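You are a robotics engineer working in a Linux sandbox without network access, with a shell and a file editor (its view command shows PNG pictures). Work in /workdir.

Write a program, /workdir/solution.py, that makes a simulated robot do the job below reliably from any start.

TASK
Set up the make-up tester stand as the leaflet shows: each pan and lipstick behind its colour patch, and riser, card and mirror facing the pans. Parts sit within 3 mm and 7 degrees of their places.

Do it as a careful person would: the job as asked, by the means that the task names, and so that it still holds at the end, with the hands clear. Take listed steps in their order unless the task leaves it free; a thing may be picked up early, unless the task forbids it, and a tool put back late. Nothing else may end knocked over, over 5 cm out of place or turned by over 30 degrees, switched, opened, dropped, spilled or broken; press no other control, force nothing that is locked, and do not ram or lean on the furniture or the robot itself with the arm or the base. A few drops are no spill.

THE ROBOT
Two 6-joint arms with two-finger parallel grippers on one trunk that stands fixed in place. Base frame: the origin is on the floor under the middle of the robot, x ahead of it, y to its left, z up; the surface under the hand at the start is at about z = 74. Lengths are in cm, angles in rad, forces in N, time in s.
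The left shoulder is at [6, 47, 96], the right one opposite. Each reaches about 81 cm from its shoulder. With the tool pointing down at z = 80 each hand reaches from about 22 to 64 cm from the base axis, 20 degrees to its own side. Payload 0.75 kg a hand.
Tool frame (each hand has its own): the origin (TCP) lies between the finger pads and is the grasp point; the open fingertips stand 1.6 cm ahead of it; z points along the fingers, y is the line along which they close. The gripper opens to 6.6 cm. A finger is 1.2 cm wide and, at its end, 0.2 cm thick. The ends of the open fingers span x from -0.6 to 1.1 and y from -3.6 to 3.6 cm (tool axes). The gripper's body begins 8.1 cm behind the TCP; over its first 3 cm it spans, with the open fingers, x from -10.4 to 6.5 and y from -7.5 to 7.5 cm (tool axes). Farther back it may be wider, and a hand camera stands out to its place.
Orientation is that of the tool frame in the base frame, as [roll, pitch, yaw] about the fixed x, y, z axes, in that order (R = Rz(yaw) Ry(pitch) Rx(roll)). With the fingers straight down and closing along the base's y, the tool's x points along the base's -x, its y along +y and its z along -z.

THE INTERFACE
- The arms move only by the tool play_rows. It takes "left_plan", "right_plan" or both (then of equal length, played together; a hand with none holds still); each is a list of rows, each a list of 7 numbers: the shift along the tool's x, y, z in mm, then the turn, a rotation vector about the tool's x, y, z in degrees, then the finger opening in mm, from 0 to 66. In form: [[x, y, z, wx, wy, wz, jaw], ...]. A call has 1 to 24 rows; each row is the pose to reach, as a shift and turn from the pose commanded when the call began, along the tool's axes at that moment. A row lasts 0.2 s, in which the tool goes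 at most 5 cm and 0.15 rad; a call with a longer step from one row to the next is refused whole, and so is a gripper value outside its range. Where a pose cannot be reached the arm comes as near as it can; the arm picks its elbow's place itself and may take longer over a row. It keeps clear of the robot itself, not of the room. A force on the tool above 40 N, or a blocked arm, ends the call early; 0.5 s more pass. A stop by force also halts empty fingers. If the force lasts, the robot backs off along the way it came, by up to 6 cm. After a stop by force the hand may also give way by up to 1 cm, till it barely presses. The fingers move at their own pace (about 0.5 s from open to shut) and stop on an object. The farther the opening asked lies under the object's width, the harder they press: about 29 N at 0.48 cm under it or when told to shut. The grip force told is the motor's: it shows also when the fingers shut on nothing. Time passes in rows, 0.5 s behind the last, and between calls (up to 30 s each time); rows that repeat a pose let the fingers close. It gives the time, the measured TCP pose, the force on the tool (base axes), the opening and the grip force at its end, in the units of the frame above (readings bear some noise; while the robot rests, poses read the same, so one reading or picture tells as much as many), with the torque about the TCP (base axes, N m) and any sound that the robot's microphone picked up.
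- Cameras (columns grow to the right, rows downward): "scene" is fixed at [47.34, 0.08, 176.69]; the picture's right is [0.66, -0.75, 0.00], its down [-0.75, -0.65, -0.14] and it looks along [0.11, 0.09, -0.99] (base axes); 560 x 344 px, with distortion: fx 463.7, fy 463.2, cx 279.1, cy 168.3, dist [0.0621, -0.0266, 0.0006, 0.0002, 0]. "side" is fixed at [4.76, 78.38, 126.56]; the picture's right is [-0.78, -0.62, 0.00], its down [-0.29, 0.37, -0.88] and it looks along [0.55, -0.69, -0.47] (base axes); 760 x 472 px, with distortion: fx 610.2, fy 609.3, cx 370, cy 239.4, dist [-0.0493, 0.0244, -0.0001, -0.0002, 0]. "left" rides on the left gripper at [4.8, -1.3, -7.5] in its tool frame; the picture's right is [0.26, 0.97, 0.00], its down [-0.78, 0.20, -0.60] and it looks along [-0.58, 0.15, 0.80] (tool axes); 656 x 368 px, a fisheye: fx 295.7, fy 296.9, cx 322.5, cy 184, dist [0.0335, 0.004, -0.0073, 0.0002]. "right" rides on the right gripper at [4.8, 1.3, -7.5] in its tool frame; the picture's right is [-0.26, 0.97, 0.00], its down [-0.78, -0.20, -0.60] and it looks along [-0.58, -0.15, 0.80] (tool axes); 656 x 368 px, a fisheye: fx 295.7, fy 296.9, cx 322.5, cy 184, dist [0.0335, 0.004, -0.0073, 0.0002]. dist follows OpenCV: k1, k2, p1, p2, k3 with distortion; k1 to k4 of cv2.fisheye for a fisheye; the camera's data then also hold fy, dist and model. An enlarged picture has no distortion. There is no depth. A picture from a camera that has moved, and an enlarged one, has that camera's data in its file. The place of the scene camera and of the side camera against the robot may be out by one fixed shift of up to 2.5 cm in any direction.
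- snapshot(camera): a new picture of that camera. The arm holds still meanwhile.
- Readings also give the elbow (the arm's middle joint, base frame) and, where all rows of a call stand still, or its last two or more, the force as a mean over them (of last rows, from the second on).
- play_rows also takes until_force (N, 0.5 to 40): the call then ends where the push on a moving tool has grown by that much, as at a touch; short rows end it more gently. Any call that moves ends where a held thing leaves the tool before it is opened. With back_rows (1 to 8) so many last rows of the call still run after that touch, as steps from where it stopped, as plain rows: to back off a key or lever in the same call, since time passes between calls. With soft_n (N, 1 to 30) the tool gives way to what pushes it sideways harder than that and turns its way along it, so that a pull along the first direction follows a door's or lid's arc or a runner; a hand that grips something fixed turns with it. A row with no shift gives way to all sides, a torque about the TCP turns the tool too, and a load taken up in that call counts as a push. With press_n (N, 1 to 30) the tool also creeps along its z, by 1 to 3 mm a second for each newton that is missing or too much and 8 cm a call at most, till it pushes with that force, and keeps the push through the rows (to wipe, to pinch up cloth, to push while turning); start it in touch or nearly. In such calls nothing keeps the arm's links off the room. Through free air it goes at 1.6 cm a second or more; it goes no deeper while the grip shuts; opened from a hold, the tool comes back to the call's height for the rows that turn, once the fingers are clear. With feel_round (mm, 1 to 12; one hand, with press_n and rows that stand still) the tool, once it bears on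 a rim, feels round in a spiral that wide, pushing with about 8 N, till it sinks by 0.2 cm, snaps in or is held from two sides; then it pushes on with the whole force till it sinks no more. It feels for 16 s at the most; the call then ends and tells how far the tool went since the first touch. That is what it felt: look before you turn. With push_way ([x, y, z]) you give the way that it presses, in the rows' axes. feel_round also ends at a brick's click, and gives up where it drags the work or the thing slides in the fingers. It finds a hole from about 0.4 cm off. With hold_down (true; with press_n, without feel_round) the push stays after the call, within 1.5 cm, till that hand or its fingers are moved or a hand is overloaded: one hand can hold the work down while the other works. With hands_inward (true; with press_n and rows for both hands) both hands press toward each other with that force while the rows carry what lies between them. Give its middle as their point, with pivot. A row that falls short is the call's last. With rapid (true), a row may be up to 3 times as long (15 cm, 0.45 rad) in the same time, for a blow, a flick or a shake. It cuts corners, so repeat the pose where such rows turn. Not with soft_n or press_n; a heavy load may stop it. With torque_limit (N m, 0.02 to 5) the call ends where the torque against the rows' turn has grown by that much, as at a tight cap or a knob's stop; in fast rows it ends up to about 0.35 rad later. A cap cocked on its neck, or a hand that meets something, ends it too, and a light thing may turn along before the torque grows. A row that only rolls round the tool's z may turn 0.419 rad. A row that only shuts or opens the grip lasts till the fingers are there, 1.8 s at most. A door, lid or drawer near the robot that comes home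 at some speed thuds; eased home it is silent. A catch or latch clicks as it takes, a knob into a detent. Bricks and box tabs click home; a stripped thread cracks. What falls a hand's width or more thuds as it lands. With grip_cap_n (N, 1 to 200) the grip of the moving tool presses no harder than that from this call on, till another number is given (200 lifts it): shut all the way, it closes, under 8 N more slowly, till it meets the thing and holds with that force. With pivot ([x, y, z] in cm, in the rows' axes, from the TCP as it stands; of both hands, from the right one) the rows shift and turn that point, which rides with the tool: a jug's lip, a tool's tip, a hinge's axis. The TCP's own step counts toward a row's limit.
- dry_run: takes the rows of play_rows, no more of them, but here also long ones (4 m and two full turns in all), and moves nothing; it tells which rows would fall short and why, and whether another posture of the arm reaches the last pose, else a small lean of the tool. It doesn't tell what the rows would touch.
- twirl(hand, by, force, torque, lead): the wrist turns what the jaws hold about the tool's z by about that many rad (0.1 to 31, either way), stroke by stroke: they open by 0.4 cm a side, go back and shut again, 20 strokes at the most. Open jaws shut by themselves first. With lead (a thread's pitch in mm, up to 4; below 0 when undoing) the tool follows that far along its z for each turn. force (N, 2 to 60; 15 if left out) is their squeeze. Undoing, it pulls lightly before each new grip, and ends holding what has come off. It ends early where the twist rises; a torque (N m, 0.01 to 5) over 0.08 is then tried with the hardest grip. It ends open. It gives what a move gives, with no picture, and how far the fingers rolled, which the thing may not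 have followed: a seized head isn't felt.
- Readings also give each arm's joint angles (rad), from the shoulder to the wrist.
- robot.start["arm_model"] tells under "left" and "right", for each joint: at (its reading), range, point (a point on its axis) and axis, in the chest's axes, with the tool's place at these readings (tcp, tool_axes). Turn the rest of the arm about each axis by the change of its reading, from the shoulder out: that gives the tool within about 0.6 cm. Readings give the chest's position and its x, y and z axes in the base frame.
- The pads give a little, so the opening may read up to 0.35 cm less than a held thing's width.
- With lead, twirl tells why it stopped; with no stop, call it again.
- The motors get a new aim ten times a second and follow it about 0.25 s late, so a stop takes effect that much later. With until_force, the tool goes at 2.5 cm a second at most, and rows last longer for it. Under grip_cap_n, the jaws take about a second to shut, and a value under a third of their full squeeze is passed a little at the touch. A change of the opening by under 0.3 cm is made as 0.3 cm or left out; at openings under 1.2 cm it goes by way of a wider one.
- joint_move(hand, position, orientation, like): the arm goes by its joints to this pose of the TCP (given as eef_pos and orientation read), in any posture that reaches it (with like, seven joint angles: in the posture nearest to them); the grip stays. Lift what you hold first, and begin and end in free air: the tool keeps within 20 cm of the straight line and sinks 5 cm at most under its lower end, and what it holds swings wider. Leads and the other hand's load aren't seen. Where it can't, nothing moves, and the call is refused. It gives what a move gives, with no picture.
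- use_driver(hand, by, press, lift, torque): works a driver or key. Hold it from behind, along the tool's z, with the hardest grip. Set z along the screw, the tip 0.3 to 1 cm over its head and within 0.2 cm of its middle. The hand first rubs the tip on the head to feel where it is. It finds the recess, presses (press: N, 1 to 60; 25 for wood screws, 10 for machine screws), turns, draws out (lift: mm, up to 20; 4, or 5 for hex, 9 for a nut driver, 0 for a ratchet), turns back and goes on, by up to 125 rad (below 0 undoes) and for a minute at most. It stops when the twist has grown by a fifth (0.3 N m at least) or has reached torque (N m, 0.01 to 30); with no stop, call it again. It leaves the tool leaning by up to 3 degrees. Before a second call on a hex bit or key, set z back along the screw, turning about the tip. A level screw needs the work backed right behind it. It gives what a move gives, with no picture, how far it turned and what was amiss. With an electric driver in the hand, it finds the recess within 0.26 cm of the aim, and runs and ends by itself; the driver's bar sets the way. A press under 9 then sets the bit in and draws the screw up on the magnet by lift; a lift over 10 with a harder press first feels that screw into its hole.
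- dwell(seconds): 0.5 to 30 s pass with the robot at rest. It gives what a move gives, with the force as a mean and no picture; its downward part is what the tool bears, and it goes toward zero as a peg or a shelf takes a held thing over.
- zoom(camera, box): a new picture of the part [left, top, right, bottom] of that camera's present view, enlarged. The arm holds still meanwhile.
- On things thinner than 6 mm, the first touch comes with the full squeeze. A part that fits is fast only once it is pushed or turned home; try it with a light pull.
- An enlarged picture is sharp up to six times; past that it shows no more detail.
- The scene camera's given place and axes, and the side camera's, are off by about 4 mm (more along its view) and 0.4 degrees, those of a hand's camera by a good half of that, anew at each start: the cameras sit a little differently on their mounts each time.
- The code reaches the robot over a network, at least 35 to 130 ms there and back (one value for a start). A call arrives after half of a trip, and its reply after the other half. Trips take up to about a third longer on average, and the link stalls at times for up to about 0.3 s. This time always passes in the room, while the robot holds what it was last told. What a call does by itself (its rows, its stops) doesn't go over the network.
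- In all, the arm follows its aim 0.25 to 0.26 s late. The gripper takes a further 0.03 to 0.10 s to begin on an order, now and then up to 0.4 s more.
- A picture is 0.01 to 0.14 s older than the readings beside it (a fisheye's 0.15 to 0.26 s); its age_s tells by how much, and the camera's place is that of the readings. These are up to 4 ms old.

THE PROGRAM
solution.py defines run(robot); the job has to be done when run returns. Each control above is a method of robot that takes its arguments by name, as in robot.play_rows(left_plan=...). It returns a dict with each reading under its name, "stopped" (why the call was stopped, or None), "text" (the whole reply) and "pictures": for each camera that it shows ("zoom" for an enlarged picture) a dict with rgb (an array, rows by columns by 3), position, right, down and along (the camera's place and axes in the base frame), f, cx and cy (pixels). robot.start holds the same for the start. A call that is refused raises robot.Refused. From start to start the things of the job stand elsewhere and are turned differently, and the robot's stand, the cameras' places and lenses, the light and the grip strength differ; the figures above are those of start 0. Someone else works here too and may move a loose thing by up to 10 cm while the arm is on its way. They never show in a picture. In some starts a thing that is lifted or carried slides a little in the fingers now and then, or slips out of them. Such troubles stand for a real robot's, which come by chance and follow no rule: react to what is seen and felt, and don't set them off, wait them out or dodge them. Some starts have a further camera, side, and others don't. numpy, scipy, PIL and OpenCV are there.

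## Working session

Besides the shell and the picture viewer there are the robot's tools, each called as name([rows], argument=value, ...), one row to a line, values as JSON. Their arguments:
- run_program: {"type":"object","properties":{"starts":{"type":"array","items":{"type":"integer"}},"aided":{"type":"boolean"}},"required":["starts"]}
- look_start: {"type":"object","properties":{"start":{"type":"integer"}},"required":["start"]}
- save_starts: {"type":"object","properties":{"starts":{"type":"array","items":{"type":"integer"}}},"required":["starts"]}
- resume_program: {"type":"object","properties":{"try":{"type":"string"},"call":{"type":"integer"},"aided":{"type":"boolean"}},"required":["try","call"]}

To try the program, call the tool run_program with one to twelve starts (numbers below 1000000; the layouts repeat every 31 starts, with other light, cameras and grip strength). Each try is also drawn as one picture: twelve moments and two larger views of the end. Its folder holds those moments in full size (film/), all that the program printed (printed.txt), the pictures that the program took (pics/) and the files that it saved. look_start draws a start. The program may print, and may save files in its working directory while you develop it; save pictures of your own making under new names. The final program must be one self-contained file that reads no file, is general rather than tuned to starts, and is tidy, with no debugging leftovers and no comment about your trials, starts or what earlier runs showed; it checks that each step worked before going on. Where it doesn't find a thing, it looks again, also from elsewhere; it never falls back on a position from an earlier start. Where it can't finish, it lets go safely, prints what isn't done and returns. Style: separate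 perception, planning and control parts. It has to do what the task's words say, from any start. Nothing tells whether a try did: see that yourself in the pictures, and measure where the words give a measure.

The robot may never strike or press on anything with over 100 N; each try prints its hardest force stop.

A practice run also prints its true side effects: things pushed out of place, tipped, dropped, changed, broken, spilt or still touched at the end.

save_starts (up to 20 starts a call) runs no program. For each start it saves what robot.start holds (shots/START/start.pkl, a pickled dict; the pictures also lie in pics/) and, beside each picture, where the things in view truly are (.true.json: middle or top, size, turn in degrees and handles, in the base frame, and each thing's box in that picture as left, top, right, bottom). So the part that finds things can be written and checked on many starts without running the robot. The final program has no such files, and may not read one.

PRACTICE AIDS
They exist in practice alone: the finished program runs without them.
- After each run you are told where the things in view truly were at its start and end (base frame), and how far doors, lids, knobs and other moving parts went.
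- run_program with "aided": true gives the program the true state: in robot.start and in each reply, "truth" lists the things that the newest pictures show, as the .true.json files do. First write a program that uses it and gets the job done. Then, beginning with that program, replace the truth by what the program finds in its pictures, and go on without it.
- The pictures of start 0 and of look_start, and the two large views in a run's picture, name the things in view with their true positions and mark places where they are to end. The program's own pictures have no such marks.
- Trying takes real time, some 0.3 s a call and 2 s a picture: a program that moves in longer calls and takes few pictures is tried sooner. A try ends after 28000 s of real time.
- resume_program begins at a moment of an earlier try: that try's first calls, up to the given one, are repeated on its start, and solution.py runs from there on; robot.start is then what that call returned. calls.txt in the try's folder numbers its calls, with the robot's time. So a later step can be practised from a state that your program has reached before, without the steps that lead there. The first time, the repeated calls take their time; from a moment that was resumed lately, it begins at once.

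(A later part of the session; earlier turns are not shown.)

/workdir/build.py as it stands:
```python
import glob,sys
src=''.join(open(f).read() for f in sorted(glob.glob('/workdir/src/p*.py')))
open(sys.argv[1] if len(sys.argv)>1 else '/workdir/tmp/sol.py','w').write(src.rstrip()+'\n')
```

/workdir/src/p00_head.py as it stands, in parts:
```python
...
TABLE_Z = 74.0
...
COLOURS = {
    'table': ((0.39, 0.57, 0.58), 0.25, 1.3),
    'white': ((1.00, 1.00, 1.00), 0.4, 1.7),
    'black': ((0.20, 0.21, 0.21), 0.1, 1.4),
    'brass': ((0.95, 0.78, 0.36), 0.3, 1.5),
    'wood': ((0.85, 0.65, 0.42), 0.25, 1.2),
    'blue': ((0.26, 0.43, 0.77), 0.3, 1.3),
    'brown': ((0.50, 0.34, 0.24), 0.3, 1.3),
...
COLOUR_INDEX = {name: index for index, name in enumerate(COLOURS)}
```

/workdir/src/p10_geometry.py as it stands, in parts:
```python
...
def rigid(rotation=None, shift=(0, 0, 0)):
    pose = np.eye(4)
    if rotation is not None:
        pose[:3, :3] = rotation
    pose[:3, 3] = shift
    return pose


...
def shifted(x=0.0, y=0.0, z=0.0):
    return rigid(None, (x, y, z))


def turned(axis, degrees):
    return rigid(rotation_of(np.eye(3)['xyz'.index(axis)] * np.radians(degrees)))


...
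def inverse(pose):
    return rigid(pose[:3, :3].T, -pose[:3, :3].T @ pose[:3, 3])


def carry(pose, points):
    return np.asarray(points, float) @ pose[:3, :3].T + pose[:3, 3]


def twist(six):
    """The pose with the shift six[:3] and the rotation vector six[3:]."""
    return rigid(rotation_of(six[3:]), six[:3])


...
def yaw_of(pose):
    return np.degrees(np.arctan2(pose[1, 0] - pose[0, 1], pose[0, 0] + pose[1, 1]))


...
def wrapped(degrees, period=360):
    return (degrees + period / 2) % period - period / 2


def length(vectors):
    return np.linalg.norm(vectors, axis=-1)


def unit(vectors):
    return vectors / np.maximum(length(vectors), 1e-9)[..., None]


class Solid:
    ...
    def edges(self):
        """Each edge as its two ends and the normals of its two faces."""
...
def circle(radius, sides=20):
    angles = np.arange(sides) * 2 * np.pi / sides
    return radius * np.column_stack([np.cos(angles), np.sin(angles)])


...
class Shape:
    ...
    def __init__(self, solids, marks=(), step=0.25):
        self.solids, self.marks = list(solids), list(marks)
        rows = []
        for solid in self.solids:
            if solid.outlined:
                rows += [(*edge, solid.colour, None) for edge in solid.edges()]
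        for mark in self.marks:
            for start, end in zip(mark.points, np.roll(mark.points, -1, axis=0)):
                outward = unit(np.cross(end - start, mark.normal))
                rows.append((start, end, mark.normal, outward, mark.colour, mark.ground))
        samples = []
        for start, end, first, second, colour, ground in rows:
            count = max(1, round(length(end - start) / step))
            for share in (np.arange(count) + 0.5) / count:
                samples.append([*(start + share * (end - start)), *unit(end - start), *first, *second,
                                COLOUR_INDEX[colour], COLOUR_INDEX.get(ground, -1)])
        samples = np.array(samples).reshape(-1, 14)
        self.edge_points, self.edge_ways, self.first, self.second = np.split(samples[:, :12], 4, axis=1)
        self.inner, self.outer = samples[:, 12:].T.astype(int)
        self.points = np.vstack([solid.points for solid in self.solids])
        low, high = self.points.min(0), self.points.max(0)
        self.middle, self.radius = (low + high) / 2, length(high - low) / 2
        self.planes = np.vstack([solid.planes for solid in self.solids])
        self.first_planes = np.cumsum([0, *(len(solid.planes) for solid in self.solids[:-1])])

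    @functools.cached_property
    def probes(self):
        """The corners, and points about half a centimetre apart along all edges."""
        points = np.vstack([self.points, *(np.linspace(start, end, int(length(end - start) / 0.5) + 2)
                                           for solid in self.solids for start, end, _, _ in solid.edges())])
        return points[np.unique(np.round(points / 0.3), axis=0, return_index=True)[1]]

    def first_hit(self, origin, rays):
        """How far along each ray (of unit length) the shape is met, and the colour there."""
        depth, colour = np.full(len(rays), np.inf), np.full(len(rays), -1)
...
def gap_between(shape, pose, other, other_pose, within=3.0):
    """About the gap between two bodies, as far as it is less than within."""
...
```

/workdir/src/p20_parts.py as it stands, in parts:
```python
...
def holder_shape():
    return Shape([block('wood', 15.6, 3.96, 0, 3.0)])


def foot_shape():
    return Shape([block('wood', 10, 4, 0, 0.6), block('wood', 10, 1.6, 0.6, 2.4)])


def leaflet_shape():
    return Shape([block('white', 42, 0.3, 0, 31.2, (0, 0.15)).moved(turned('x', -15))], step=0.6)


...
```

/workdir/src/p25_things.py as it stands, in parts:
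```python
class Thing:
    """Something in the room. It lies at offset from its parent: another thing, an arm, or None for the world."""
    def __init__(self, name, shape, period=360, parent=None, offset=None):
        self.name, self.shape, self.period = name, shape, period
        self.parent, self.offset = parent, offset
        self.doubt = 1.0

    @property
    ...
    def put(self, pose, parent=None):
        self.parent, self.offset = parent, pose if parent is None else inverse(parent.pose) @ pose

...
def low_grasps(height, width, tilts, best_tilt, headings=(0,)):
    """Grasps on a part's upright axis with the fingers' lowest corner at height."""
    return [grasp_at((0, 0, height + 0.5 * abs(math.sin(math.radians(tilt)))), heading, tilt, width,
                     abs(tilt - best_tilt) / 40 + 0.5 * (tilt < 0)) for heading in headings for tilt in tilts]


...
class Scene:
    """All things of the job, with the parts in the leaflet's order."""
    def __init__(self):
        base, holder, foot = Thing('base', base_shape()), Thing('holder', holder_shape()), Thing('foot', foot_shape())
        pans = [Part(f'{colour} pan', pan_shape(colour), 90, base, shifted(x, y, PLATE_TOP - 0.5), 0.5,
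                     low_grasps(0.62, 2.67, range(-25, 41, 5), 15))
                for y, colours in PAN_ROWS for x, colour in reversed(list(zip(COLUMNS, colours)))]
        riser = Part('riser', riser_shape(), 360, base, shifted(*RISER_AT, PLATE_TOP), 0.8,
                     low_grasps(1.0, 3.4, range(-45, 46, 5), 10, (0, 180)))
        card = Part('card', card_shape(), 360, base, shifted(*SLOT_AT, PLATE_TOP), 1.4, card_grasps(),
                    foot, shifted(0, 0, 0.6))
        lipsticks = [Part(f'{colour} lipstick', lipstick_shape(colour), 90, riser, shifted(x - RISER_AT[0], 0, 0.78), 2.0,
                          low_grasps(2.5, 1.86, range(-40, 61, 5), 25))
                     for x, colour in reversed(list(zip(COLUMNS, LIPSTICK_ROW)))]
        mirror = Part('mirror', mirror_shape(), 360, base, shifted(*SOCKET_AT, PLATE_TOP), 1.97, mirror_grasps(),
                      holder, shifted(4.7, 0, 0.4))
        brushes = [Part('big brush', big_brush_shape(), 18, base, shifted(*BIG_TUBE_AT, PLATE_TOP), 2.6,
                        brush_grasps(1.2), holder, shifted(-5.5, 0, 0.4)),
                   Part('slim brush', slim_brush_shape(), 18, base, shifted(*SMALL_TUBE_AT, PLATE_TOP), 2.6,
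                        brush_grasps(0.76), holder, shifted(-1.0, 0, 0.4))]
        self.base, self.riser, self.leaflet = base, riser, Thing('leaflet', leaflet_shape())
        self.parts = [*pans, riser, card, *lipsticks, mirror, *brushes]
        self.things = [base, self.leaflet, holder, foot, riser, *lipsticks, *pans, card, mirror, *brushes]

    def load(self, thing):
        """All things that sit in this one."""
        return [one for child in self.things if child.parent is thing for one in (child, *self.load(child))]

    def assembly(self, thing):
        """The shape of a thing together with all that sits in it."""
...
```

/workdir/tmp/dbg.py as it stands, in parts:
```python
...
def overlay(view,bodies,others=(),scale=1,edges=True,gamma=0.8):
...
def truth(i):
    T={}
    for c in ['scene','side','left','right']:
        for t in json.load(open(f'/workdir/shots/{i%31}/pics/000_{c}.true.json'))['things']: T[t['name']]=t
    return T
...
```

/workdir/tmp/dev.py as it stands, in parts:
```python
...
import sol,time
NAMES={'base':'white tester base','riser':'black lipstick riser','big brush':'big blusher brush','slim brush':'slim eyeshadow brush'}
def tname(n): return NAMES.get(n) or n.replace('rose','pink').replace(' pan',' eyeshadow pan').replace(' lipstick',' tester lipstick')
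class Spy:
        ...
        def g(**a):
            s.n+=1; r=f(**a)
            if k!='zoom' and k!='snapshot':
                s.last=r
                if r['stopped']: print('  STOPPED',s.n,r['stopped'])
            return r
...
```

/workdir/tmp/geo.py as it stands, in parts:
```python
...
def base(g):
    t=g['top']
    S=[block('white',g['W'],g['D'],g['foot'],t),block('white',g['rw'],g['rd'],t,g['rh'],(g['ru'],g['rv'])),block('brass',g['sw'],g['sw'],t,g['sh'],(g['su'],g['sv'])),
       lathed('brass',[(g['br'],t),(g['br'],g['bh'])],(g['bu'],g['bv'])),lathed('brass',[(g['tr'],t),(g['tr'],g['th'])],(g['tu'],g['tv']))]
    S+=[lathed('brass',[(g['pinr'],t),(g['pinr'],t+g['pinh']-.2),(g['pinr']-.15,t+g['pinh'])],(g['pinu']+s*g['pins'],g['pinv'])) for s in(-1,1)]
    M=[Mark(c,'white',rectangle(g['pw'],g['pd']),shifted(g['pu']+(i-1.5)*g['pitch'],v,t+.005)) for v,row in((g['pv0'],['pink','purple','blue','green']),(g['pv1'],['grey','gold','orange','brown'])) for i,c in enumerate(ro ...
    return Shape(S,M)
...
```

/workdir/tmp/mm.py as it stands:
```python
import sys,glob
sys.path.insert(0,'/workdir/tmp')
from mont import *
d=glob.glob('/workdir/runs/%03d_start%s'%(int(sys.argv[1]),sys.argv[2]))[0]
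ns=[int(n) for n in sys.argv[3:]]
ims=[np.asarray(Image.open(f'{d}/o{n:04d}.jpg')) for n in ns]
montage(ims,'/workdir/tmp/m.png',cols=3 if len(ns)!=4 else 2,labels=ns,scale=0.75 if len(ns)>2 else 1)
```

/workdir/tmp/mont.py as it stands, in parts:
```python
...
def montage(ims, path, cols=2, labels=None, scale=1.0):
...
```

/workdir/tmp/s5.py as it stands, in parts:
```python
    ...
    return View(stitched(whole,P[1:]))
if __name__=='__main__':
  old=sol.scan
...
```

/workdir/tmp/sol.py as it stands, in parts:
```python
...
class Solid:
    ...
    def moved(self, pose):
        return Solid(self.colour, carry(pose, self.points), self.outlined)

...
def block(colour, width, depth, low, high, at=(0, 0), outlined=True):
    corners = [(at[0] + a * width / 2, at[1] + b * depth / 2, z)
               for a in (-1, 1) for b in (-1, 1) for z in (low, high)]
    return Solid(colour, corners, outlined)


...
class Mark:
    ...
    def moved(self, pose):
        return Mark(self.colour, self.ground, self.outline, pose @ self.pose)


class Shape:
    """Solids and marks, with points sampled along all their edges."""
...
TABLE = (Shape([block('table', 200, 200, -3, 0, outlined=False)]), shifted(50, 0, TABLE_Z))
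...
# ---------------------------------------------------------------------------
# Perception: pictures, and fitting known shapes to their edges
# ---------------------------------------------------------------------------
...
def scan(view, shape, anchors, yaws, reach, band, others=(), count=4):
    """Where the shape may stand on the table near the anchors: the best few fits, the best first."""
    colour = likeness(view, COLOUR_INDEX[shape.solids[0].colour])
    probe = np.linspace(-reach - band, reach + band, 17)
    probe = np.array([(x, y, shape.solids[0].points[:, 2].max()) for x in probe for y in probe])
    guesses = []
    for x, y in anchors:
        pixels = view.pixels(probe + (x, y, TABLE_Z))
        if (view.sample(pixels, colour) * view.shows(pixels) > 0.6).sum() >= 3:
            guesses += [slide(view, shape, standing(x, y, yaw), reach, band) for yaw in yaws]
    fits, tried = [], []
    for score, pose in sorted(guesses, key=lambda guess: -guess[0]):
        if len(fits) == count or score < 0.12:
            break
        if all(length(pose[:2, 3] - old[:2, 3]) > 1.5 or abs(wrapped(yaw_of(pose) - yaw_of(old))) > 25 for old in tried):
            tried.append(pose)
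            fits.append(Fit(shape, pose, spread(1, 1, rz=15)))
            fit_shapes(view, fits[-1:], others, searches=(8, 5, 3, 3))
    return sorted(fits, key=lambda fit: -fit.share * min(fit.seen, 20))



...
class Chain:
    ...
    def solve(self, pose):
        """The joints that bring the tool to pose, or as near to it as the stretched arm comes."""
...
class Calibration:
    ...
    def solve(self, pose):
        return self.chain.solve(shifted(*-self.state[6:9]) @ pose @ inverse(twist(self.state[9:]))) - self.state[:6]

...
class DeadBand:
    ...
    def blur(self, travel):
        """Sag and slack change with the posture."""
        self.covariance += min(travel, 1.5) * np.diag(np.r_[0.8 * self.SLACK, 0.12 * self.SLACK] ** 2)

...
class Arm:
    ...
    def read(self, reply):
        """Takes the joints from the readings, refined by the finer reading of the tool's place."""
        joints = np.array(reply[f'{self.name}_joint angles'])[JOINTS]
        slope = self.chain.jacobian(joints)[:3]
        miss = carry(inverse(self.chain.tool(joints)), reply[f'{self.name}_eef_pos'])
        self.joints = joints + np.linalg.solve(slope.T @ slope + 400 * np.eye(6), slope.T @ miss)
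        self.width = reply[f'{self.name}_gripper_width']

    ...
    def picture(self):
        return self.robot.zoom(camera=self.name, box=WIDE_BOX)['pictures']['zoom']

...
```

View /workdir/tmp/m.png

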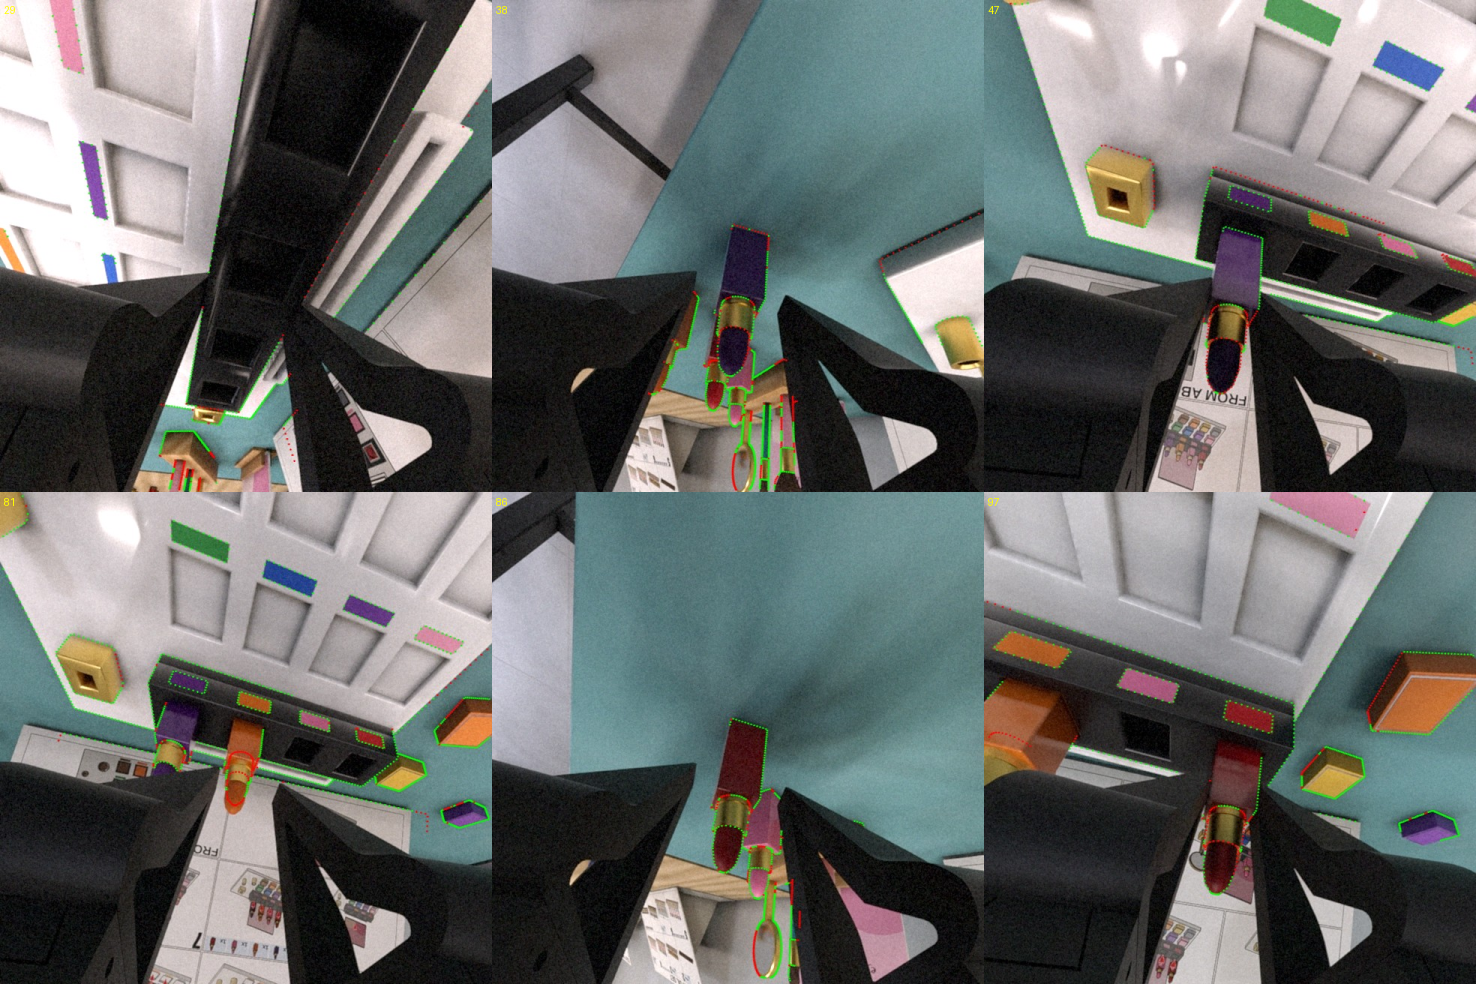

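```bash
cd /workdir
cat > src/p30_vision.py <<'E'
# ---------------------------------------------------------------------------
# Perception: pictures, and fitting known shapes to their edges
# ---------------------------------------------------------------------------

PALETTE = np.array([rgb for rgb, _, _ in COLOURS.values()], np.float32)
SHADES = np.array([shades for _, *shades in COLOURS.values()], np.float32)


def colour_misfit(pixels, colour):
    """How unlike each pixel is to any shade of the colour with this index; about 1 at the limit."""
    rgb, shades = PALETTE[colour], SHADES[colour]
    shade = np.clip((pixels * rgb).sum(-1) / (rgb * rgb).sum(-1), shades[..., 0], shades[..., 1])
    return length(pixels - shade[..., None] * rgb) / (0.025 + 0.07 * length(pixels))


def likeness(pixels, colour):
    return 1 / (1 + (colour_misfit(pixels, colour) / 1.3) ** 4)


def balance(rgb):
    """The gains that give the table its known colour or, if too little of it shows, make white things white."""
    pixels = cv2.blur(rgb.astype(np.float32), (5, 5))[::3, ::3].reshape(-1, 3)
    red, green, blue = pixels.T
    table = (green > 1.22 * red) & (blue > 1.17 * red) & (green > 35) & (np.abs(green - blue) < 0.16 * green)
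    if table.mean() < 0.04:
        return 1 / np.maximum(np.median(pixels[pixels.min(1) >= np.percentile(pixels.min(1), 70)], axis=0), 1)
    lit = pixels[table & (green >= np.percentile(green[table], 30))]
    return PALETTE[COLOUR_INDEX['table']] / np.median(lit, axis=0)


def camera_pose(picture):
    axes = np.column_stack([picture['right'], picture['down'], picture['along']])
    return rigid(Rotation.from_matrix(axes).as_matrix(), picture['position'])


def box_around(picture, points):
    """The part of a camera's plain picture that holds the points, which are given in the camera's axes."""
    slant = np.arctan2(length(points[:, :2]), points[:, 2])
    radius = slant if picture.get('model') == 'fisheye' else np.tan(slant)
    pixels = unit(points[:, :2]) * radius[:, None] * picture['f'] + (picture['cx'], picture['cy'])
    size = np.array(picture['rgb'].shape[1::-1])
    return [*np.clip(pixels.min(0), 0, size - 40).astype(int).tolist(), *np.clip(pixels.max(0), 40, size).astype(int).tolist()]


class View:
    """An enlarged picture, free of distortion; pose leads from the camera's axes to the world's."""

    def __init__(self, picture):
        self.pose = camera_pose(picture)
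        self.focal, self.centre = picture['f'], np.array([picture['cx'], picture['cy']])
        self.size = np.array(picture['rgb'].shape[1::-1])
        self.image = cv2.GaussianBlur((picture['rgb'] * balance(picture['rgb'])).astype(np.float32), (0, 0), 1.0)

    def lens(self, points):
        """Pixels of points given in the camera's axes."""
        return points[..., :2] / np.maximum(points[..., 2:], 1e-3) * self.focal + self.centre

    def pixels(self, points):
        return self.lens(carry(inverse(self.pose), points))

    def shows(self, pixels, margin=3):
        return ((pixels >= margin) & (pixels < self.size - margin)).all(-1)

    def sample(self, pixels):
        """The colours at an array of pixels."""
        flat = pixels.reshape(-1, 2).astype(np.float32)
        padded = np.resize(flat, (len(flat) // 1024 + 1, 1024, 2)) if len(flat) else np.zeros((1, 1, 2), np.float32)
        values = cv2.remap(self.image, padded, None, cv2.INTER_LINEAR, borderMode=cv2.BORDER_REPLICATE)
        return values.reshape(-1, 3)[:len(flat)].reshape(*pixels.shape[:-1], 3)

    def has(self, points, colour):
        """How well the picture has the colour with this index at each of the points, from 0 to 1."""
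        pixels = self.pixels(points)
        return likeness(self.sample(pixels), colour) * self.shows(pixels)


def cast(origin, rays, bodies):
    """Depth and colour of what each ray meets among bodies, which lists (shape, pose)."""
    depth, colour = np.full(len(rays), np.inf), np.full(len(rays), -1)
    for shape, pose in bodies:
        hit, its_colour = shape.first_hit(carry(inverse(pose), origin), rays @ pose[:3, :3])
        nearer = hit < depth
        depth[nearer], colour[nearer] = hit[nearer], its_colour[nearer]
    return depth, colour


@dataclass
class Outline:
    """The points of a shape's edges that a view should show, in the shape's own axes."""
    points: np.ndarray
    outward: np.ndarray
    ways: np.ndarray
    inner: np.ndarray
    outer: np.ndarray


def visible_outline(view, shape, pose, others):
    eye = carry(inverse(pose), view.pose[:3, 3])
    sight = unit(shape.edge_points - eye)
    first, second = (sight * shape.first).sum(1), (sight * shape.second).sum(1)
    printed = shape.outer >= 0
    chosen = np.where(printed, first < -0.15, first * second < 0)
    chosen &= view.shows(view.pixels(carry(pose, shape.edge_points)))
    chosen &= np.abs((sight * shape.edge_ways).sum(1)) < 0.95
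    points, ways, sight, printed = shape.edge_points[chosen], shape.edge_ways[chosen], sight[chosen], printed[chosen]
    outward = unit(np.cross(ways, sight))
    away = np.where(printed[:, None], shape.second[chosen], shape.first[chosen] + shape.second[chosen])
    outward *= np.sign((outward * away).sum(1))[:, None]
    reach = length(points - eye)
    rays = [unit(sight + side * outward * 1.5 / view.focal) @ pose[:3, :3].T for side in (0, 1, -1)]
    depth, colour = cast(view.pose[:3, 3], np.vstack(rays), [(shape, pose), *others])
    depth, colour = depth.reshape(3, -1), colour.reshape(3, -1)
    inner = np.where(printed | (colour[2] < 0), shape.inner[chosen], colour[2])
    outer = colour[1]
    keep = (depth[0] > reach - 0.06) & (depth[1:] > reach - 0.6).all(0) & (inner != outer)
    return Outline(points[keep], outward[keep], ways[keep], inner[keep], outer[keep])


def find_edges(view, outline, pose, search):
    """Looks across the outline for the step from its inner to its outer colour.

    Gives the pixels found, the normals there and a weight from 0 to 1 for each.
    """
    start, ahead, beside = (view.pixels(carry(pose, outline.points + 0.01 * step))
                            for step in (0, outline.ways, outline.outward))
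    way = unit(ahead - start)
    normal = way[:, ::-1] * (1, -1)
    normal *= np.sign((normal * (beside - start)).sum(1))[:, None]
    steps = np.arange(-search - 4, search + 5)
    line = start[:, None] + steps[:, None] * normal[:, None]
    profile = np.mean([view.sample(line + side * way[:, None]) for side in (-1.5, 0, 1.5)], axis=0)
    inside = (profile[:, :-8] + profile[:, 1:-7] + profile[:, 2:-6]) / 3
    outside = (profile[:, 8:] + profile[:, 7:-1] + profile[:, 6:-2]) / 3
    step = outside - inside
    slope = ((profile[:, 5:-3] - profile[:, 3:-5]) * unit(step)).sum(-1)
    inner, outer = outline.inner[:, None], outline.outer[:, None]
    known = outer >= 0
    fits_inner, fits_outer = colour_misfit(inside, inner), colour_misfit(outside, outer)
    contrast = length(step) / (0.1 + 0.1 * length(inside + outside))
    score = (np.minimum(contrast, 1) / (1 + (fits_inner / 1.6) ** 4)
             * np.where(known, 0.35 + 0.65 / (1 + (fits_outer / 1.6) ** 4), 0.6)
             / (1 + np.exp(np.clip(3 * (fits_inner - colour_misfit(outside, inner)) + 1.5, -30, 30))))
    peak = np.zeros_like(slope, bool)
    peak[:, 1:-1] = (slope[:, 1:-1] >= slope[:, :-2]) & (slope[:, 1:-1] > slope[:, 2:])
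    score *= peak * view.shows(line[:, 4:-4])
    best = np.argmax(score * np.exp(-0.5 * (steps[4:-4] / search) ** 2), axis=1).clip(1, 2 * search - 1)
    rows = np.arange(len(best))
    before, at, after = (slope[rows, best + side] for side in (-1, 0, 1))
    fraction = np.clip(0.5 * (before - after) / np.minimum(before - 2 * at + after, -1e-6), -0.5, 0.5)
    return start + (steps[4:-4][best] + fraction)[:, None] * normal, normal, score[rows, best]


def filling(view, shape, pose, others):
    """How well the picture has the shape's colours at those of its inner points that it should show."""
    points, eye = carry(pose, shape.fillers), view.pose[:3, 3]
    rays = unit(points - eye)
    depth, colour = cast(eye, rays, [(shape, pose)])
    seen = view.shows(view.pixels(points)) & (cast(eye, rays, others)[0] > depth)
    return view.has(points[seen], colour[seen])


def spread(x=0.0, y=0.0, z=0.0, rx=0.0, ry=0.0, rz=0.0):
    """How far a pose may be off: columns of shifts (cm) and turns (given in degrees)."""
    sizes = np.r_[x, y, z, np.radians([rx, ry, rz])]
    return np.diag(sizes)[:, sizes > 0]


def moved_spread(columns, frame):
    """A spread given in the axes of frame, in the axes in which frame itself is given."""
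    turn = frame[:3, :3] @ columns[3:]
    return np.vstack([frame[:3, :3] @ columns[:3] + np.cross(frame[:3, 3], turn.T).T, turn])


@dataclass
class Fit:
    """A shape's pose, free within spread (its own axes), and how well the pictures bear it out.

    Of the seen points of its outline, share lie on a matching edge; fill tells how well the colour within matches.
    """
    shape: Shape
    pose: np.ndarray
    spread: np.ndarray = field(default_factory=spread)
    seen: int = 0
    share: float = 0.0
    fill: float = 0.0

    @property
    def good(self):
        return self.seen >= 20 and self.share > 0.45 and self.fill > 0.25


def fit_shapes(views, fits, others=(), riders=(), camera_spread=None, searches=(10, 6, 3, 3)):
    """Moves the shapes, and the first view's camera within camera_spread (its own axes), onto the pictures' edges.

    others are bodies that stand in the world, riders are bodies given in that camera's axes.
    Gives how far the camera went along the columns of camera_spread, and the covariance of that.
    """
    def around(fit):
        return [*others, *((shape, views[0].pose @ pose) for shape, pose in riders),
                *((other.shape, other.pose) for other in fits if other is not fit)]

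    spreads = [spread() if camera_spread is None else camera_spread, *(fit.spread for fit in fits)]
    bounds = np.cumsum([0, *(columns.shape[1] for columns in spreads)])
    slots = [slice(*pair) for pair in zip(bounds, bounds[1:])]
    origins, state = [views[0].pose, *(fit.pose for fit in fits)], np.zeros(bounds[-1])
    for search in searches:
        found = []
        for view, (index, fit) in itertools.product(views, enumerate(fits, 1)):
            outline = visible_outline(view, fit.shape, fit.pose, around(fit))
            found.append((view, index, fit, outline.points, *find_edges(view, outline, fit.pose, search)))
        for tolerance in np.geomspace(0.8 * search, max(0.3 * search, 0.8), 4):
            information, pull, matches = np.eye(len(state)), -state, [[] for _ in spreads]
            for view, index, fit, points, pixels, normal, weight in found:
                to_camera = inverse(view.pose) @ fit.pose
                seen = carry(to_camera, points)
                miss = ((pixels - view.lens(seen)) * normal).sum(1)
                slope = np.column_stack([normal, -(normal * seen[:, :2]).sum(1) / seen[:, 2]]) * view.focal / seen[:, 2:]
                own_slope = slope @ to_camera[:3, :3]
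                jacobian = np.zeros((len(points), len(state)))
                if view is views[0]:
                    jacobian[:, slots[0]] = -np.hstack([slope, np.cross(seen, slope)]) @ spreads[0]
                jacobian[:, slots[index]] = np.hstack([own_slope, np.cross(points, own_slope)]) @ spreads[index]
                trust = weight / (1 + (miss / tolerance) ** 2) ** 2 / (1.2 * tolerance) ** 2
                information += jacobian.T @ (trust[:, None] * jacobian)
                pull += jacobian.T @ (trust * miss)
                matches[index].extend((weight > 0.2) & (np.abs(miss) < 1.6))
            state += np.linalg.solve(information, pull)
            for moving, origin, columns, slot in zip((views[0], *fits), origins, spreads, slots):
                moving.pose = origin @ twist(columns @ state[slot])
    for fit, matched in zip(fits, matches[1:]):
        inner = np.concatenate([filling(view, fit.shape, fit.pose, around(fit)) for view in views])
        fit.seen, fit.share, fit.fill = len(matched), sum(matched) / max(len(matched), 1), inner.sum() / max(len(inner), 1)
    return state[slots[0]], np.linalg.inv(information)[slots[0], slots[0]]


E
cat > src/p35_survey.py <<'E'
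WORK_AREA = np.array([(x, y, z) for x in (24, 84) for y in (-36, 60) for z in (TABLE_Z, TABLE_Z + 8)])


def guesses(view, shape, rest, period, others, count=4):
    """The poses on the table, in the attitude rest, at which the picture best has the shape's colours with bare table around."""
    fillers, colours = carry(rest, shape.fillers[:40]), shape.filler_colours[:40]
    core = carry(rest, shape.solids[0].points.mean(0))
    footprint = carry(rest, shape.solids[0].points)[:, :2] - core[:2]
    size = length(footprint).max()
    ways = circle(1, 16)
    ring = footprint[np.argmax(ways @ footprint.T, axis=1)] + 0.6 * ways
    ring = np.column_stack([np.vstack([ring, (ring + np.roll(ring, 1, axis=0)) / 2]) + core[:2], np.zeros(32)])
    step = 0.5 if size < 3 else 1.0
    grid = np.mgrid[WORK_AREA[0, 0]:WORK_AREA[-1, 0]:step, WORK_AREA[0, 1]:WORK_AREA[-1, 1]:step].reshape(2, -1).T
    places = np.column_stack([grid, np.full(len(grid), TABLE_Z)])
    cores, eye = places + (0, 0, core[2]), view.pose[:3, 3]
    likely = np.flatnonzero(np.max([view.has(cores, colour) for colour in set(colours)], axis=0) > 0.4)
    places = places[likely[cast(eye, unit(cores[likely] - eye), others)[0] > length(cores[likely] - eye)]]
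    frames = [turned('z', yaw) @ shifted(*-core[:2]) for yaw in np.arange(0, period, 15 if size < 3 else 7.5)]
    scores = np.array([view.has(places[:, None] + carry(frame, fillers), colours).mean(1)
                       * (0.3 + view.has(places[:, None] + carry(frame, ring), COLOUR_INDEX['table']).mean(1))
                       for frame in frames])
    poses = []
    while len(poses) < count and scores.max(initial=0) > 0.2:
        turn, place = np.unravel_index(np.argmax(scores), scores.shape)
        poses.append(shifted(*places[place]) @ frames[turn] @ rest)
        similar = np.array([abs(wrapped(yaw_of(frame) - yaw_of(frames[turn]), period)) < 25 for frame in frames])
        scores[np.ix_(similar, length(places - places[place]) < 1 + 0.3 * size)] = 0
    return poses


def merit(fit):
    return fit.fill * (fit.share - 0.35) * fit.seen ** 0.3


def search(view, scene, thing, riders=(), camera_spread=None):
    """The best fit of a thing, with all that sits in it, anywhere on the table that the view shows; or None.

    With camera_spread the view's pose is refined along with it.
    """
    shape, bodies, start = scene.assembly(thing), scene.bodies([thing, *scene.load(thing)]), view.pose
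    hiding = [*bodies, *((rider, view.pose @ pose) for rider, pose in riders)]
    found = [(0.0, None, start)]
    for pose in guesses(view, shape, np.eye(4), thing.period, hiding):
        fit, view.pose = Fit(shape, pose, spread(1.5, 1.5, rz=15)), start
        searches = (12, 7, 4, 3) if camera_spread is None else (24, 14, 8, 4, 3)
        fit_shapes([view], [fit], [TABLE, *bodies], riders, camera_spread, searches)
        if fit.good and fit.fill > 0.5 and all(gap_between(shape, fit.pose, *body) > -0.4 for body in bodies):
            found.append((merit(fit), fit, view.pose))
    _, fit, view.pose = max(found, key=lambda entry: entry[0])
    return fit


def search_all(view, scene, riders=()):
    """Puts down every thing of unknown place that the view shows, the most convincing first."""
    missing = [thing for thing in scene.things if thing.parent is None and thing.pose is None]
    for group in ([thing for thing in missing if thing.shape.radius > 5], [thing for thing in missing if thing.shape.radius <= 5]):
        fits = {thing: fit for thing in group if (fit := search(view, scene, thing, riders))}
        for thing in sorted(fits, key=lambda thing: -merit(fits[thing])):
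            clashes = any(gap_between(thing.shape, fits[thing].pose, *body) < -0.4 for body in scene.bodies())
            fit = search(view, scene, thing, riders) if clashes else fits[thing]
            if fit:
                thing.put(fit.pose)
                thing.doubt = 0.6


E
python3 - <<'E'
p='/workdir/src/p10_geometry.py'; s=open(p).read()
s=s.replace('''    @functools.cached_property
    def probes(self):''','''        self.fillers, self.filler_colours = self.scattered(120)

    def scattered(self, count):
        """Points strewn through the solids, and their colours."""
        random = np.random.default_rng(0)
        areas = np.array([solid.hull.area for solid in self.solids])
        solids = [self.solids[index] for index in random.choice(len(areas), count, p=areas / areas.sum())]
        weights = [random.dirichlet(np.full(len(solid.points), 2 / len(solid.points))) for solid in solids]
        return (np.array([(0.85 * weight + 0.15 / len(weight)) @ solid.points for weight, solid in zip(weights, solids)]),
                np.array([COLOUR_INDEX[solid.colour] for solid in solids]))

    @functools.cached_property
    def probes(self):''').replace('''self.solids[:-1])])

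        self.fillers''','''self.solids[:-1])])
        self.fillers''')
open(p,'w').write(s)
p='/workdir/src/p00_head.py'; s=open(p).read()
s=s.replace('0.3, 1.3)','0.14, 1.3)').replace("0.36), 0.3, 1.5)","0.36), 0.2, 1.5)")
open(p,'w').write(s)
p='/workdir/src/p25_things.py'; s=open(p).read()
s=s.replace("0, 0.78), 2.0,\n                          low_grasps(2.5,","0, 1.38), 1.4,\n                          low_grasps(2.3,")
open(p,'w').write(s)
E
python3 build.py
cat > tmp/s6.py <<'E'
from dev import *
def undist(p,scale=2):
    K=np.array([[p['f'],0,p['cx']],[0,p['fy'],p['cy']],[0,0,1]]); K2=K.copy(); K2[1,1]=p['f']; K2[:2]*=scale
    h,w=p['rgb'].shape[:2]
    m1,m2=cv2.initUndistortRectifyMap(K,p['dist'],None,K2,(int(w*scale),int(h*scale)),cv2.CV_32FC1)
    return {**p,'rgb':cv2.remap(p['rgb'],m1,m2,cv2.INTER_CUBIC),'f':K2[0,0],'cx':K2[0,2],'cy':K2[1,2]}
if __name__=='__main__':
  for st in range(0,40):
    S=pickle.load(open(f'/workdir/shots/{st}/start.pkl','rb')); v=View(undist(S['pictures']['scene'],1.5)); sc=Scene(); t=time.time()
    free = moved_spread(spread(z=1.5, rx=0.3, ry=0.3), inverse(v.pose) @ shifted(*WORK_AREA.mean(0)))
    f=search(v,sc,sc.base,camera_spread=free); T=truth(st)['white tester base']
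    if f is None: print(st,'none'); continue
    sc.base.put(f.pose); t1=time.time()-t; g=search(v,sc,sc.leaflet)
    print(st,(f.pose[:2,3]-T['centre'][:2]).round(1),round(wrapped(yaw_of(f.pose)-T['yaw']),1),f'{f.share:.2f} {f.fill:.2f} {t1:.1f}s', g and ((g.pose[:2,3]-f.pose[:2,3]).round(1),round(yaw_of(g.pose)),round(g.share,2),round(g.fill,2)),f'{time.time()-t-t1:.1f}s')
E
cd tmp; python3 s6.py
```

```text
0 [-0.9  0. ] -0.2 0.58 0.92 2.9s None 2.1s
1 [ 0.8 -0.2] 0.4 0.61 0.91 1.9s (array([11. ,  2.6]), -90, np.float64(0.74), np.float32(0.96)) 2.0s
2 [0.1 0.6] -0.5 0.54 0.88 2.4s None 2.4s
3 [1.  1.5] 0.1 0.56 0.90 2.4s None 1.8s
4 [-1.6  1.3] 0.2 0.53 0.81 2.7s (array([12.3,  2.8]), -90, np.float64(0.61), np.float32(0.96)) 2.5s
5 [ 0.3 -1. ] 0.8 0.56 0.88 1.8s None 2.1s
6 [ 0.9 -2. ] -0.1 0.55 0.89 2.3s None 2.0s
7 [-0.6  0.4] 0.5 0.49 0.89 2.4s (array([11. ,  3.7]), -90, np.float64(0.63), np.float32(0.98)) 2.2s
8 [-0.2 -1.5] 0.4 0.55 0.92 2.4s None 2.5s
9 [1.4 0.8] 0.1 0.55 0.93 2.8s None 2.2s
10 [-1.1 -0.3] 0.3 0.55 0.88 2.7s None 2.3s
11 [-1.2  0.2] -0.0 0.52 0.91 2.2s None 1.8s
12 [-0.2  1.6] 0.0 0.58 0.91 2.3s None 1.7s
13 [-1.4 -0.6] 0.7 0.58 0.90 2.1s None 1.8s
14 [-1.   0.9] -0.5 0.58 0.89 2.5s None 2.0s
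15 none
16 none
17 [ 1.  -1.3] 0.0 0.48 0.88 2.0s (array([18.6, -4.8]), 90, np.float64(0.72), np.float32(0.94)) 1.7s
18 [1.4 0.4] -0.1 0.57 0.86 2.5s None 1.9s
19 [-0.8  1.2] -0.5 0.53 0.90 1.6s None 1.9s
20 none
21 [1.6 0.5] 0.4 0.60 0.89 2.2s None 1.5s
22 [-1.   1.8] 0.5 0.62 0.90 1.9s None 1.6s
23 [ 2.  -0.2] -0.1 0.54 0.92 1.8s None 1.7s
24 [0.3 0.7] 0.9 0.49 0.91 1.9s None 1.3s
25 [-1.9 -0.6] -0.0 0.57 0.94 1.9s None 1.4s
26 [ 1.5 -1. ] -0.4 0.59 0.88 1.5s (array([10.8,  3. ]), -90, np.float64(0.82), np.float32(0.98)) 1.4s
27 [-0.5 -1.2] -0.6 0.54 0.89 1.8s None 1.7s
28 [0.6 1.6] 0.1 0.49 0.80 1.7s None 1.8s
29 [ 0.7 -1.1] -0.8 0.61 0.91 2.2s None 1.8s
30 [1.8 1. ] -0.1 0.56 0.92 1.7s (array([12.8,  4.8]), -90, np.float64(0.61), np.float32(0.98)) 1.5s
31 [-0.5  0.1] -0.3 0.56 0.91 1.7s (array([12.4,  1.1]), -91, np.float64(0.54), np.float32(0.94)) 1.8s
32 [-1.8 -0.6] 0.8 0.54 0.91 1.9s (array([11. , -0.1]), -90, np.float64(0.67), np.float32(0.91)) 2.1s
33 [ 0.3 -1.1] 0.1 0.51 0.87 2.2s None 2.1s
34 none
35 [ 0.7 -1.1] 0.4 0.61 0.92 2.5s None 1.7s
36 none
37 [-1.   1.1] -0.1 0.45 0.90 1.9s (array([11.3,  2.4]), -91, np.float64(0.96), np.float32(0.96)) 2.0s
38 [ 0.4 -0.7] 0.7 0.60 0.89 2.0s None 1.6s
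39 [1.4 0.1] 0.1 0.60 0.93 2.3s (array([11.5,  8.2]), -90, np.float64(0.62), np.float32(0.96)) 1.5s
```

```bash
cd /workdir; python3 - <<'E'
p='/workdir/src/p20_parts.py'; s=open(p).read()
s=s.replace("""    return Shape([block('white', 42, 0.3, 0, 31.2, (0, 0.15)).moved(turned('x', -15))], step=0.6)""",
"""    return Shape([block('white', 42, 0.3, low, high, (0, 0.15), high < 20).moved(turned('x', -15))
                  for low, high in ((0, 3), (3, 12), (12, 31.2))], step=0.5)""")
open(p,'w').write(s)
p='/workdir/src/p35_survey.py'; s=open(p).read()
s=s.replace("def guesses(view, shape, rest, period, others, count=4):","def guesses(view, shape, rest, yaws, others, count=4):")
s=s.replace("for yaw in np.arange(0, period, 15 if size < 3 else 7.5)]","for yaw in yaws]")
s=s.replace("colours).mean(1)\n","colours).mean(1) ** 2\n").replace("scores.max(initial=0) > 0.2","scores.max(initial=0) > 0.1")
s=s.replace("""        similar = np.array([abs(wrapped(yaw_of(frame) - yaw_of(frames[turn]), period)) < 25 for frame in frames])
        scores[np.ix_(similar, length""","""        scores[np.ix_(np.abs(wrapped(yaws - yaws[turn])) < 40, length""")
s=s.replace("np.eye(4), thing.period, hiding","np.eye(4), thing.yaws, hiding")
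open(p,'w').write(s)
p='/workdir/src/p25_things.py'; s=open(p).read()
s=s.replace("""        self.doubt = 1.0
""","""        self.doubt, self.yaws = 1.0, np.arange(0, period, 15 if shape.radius < 5 else 7.5)
""")
s=s.replace("""        self.parts = [*pans""","""        self.leaflet.yaws = np.arange(-105, -74, 5)
        self.parts = [*pans""")
s=s.replace("Thing('holder', holder_shape()), Thing('foot', foot_shape())","Thing('holder', holder_shape()), Thing('foot', foot_shape())")
open(p,'w').write(s)
E
python3 build.py; cd tmp; python3 s6.py | sed 's/np.float..//g; s/array//' | cut -d' ' -f1,7-
```

```text
0 0.92 1.8s (([12.3,  0.9]), -91, (0.91), (0.9)) 0.3s
1 0.91 1.5s (([11.8,  1.4]), -84, (1.0), (0.93)) 0.2s
2 1.7s (([16.5, 21.2]), -103, (0.46), (0.95)) 0.2s
3 0.90 2.0s None 0.3s
4 0.81 2.1s (([12.3,  2.8]), -90, (0.88), (0.88)) 0.3s
5 0.56 0.88 1.7s None 0.3s
6 0.55 0.89 1.5s None 0.2s
7 0.89 2.2s None 0.3s
8 2.3s (([10.5,  7.4]), -84, (0.71), (0.92)) 0.3s
9 2.0s None 0.3s
10 2.2s (([13.4,  7.3]), -90, (0.58), (0.94)) 0.3s
11 0.91 2.0s None 0.3s
12 0.91 1.9s (([11.1,  3. ]), -89, (0.98), (0.86)) 0.2s
13 1.5s None 0.2s
14 0.58 0.89 2.0s (([12.8,  0.1]), -88, (1.0), (0.93)) 0.3s
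15
16
17 0.48 0.88 2.0s None 0.3s
18 2.2s (([10.8,  9.4]), -90, (0.55), (0.89)) 0.4s
19 0.90 2.2s (([ 10.7, -12.3]), -90, (0.57), (0.88)) 0.3s
20
21 2.8s None 0.4s
22 0.62 0.90 2.4s None 0.3s
23 0.54 0.92 2.3s None 0.4s
24 2.1s None 0.2s
25 2.1s (([12.1,  2.5]), -89, (0.53), (0.88)) 0.3s
26 0.59 0.88 1.6s (([12.6,  1. ]), -79, (0.73), (0.89)) 0.2s
27 1.8s (([13.4,  0.8]), -83, (0.47), (0.93)) 0.3s
28
29 0.91 1.8s (([10.4,  4. ]), -86, (0.77), (0.93)) 0.2s
30 0.92 2.0s None 0.3s
31 0.91 2.3s (([12.4,  1. ]), -91, (0.94), (0.89)) 0.4s
32 2.1s None 0.3s
33 0.87 2.4s None 0.4s
34
35 0.92 2.3s (([11.9,  2. ]), -86, (0.88), (0.91)) 0.3s
36
37
38 0.89 1.5s (([10.1,  5.3]), -96, (0.65), (0.92)) 0.2s
39 1.6s (([15.2,  9.1]), -102, (0.51), (0.89)) 0.2s
```

```bash
cd /workdir/tmp; cat > s7.py <<'E'
from s6 import *
ims=[]
for st in (3,5,9,13,2,19):
    S=pickle.load(open(f'/workdir/shots/{st}/start.pkl','rb')); v=View(undist(S['pictures']['scene'],1.2)); sc=Scene()
    free = moved_spread(spread(z=1.5, rx=0.3, ry=0.3), inverse(v.pose) @ shifted(*WORK_AREA.mean(0)))
    f=search(v,sc,sc.base,camera_spread=free); sc.base.put(f.pose)
    G=guesses(v,sc.leaflet.shape,np.eye(4),sc.leaflet.yaws,sc.bodies())
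    print(st,[((g[:2,3]-f.pose[:2,3]).round(1).tolist(),round(yaw_of(g))) for g in G])
    ims.append(overlay(v,[(sc.base.shape,f.pose)]+[(sc.leaflet.shape,g) for g in G[:1]],[TABLE]))
montage(ims,'m.png',cols=2)
E
python3 s7.py
```

```text
3 [([13.8, -5.5], -80), ([13.8, 9.7], -100), ([13.8, -14.5], -80), ([16.8, 16.8], -105)]
5 [([13.8, -4.8], -75), ([11.7, 10.4], -95), ([10.7, 2.4], -90), ([14.8, -17.8], -75)]
9 [([12.3, -0.6], -75), ([9.3, 7.6], -100), ([13.3, -8.6], -75), ([13.3, -17.6], -80)]
13 [([10.3, -2.7], -85), ([13.3, -10.7], -80), ([14.3, -22.8], -75), ([10.3, 5.4], -100)]
2 [([15.6, 2.1], -75), ([13.6, 13.3], -100), ([12.6, -4.8], -85), ([16.6, 21.3], -105)]
19 [([7.9, -0.7], -90), ([10.0, 8.5], -105), ([15.0, -5.8], -75), ([16.0, -18.8], -75)]
```

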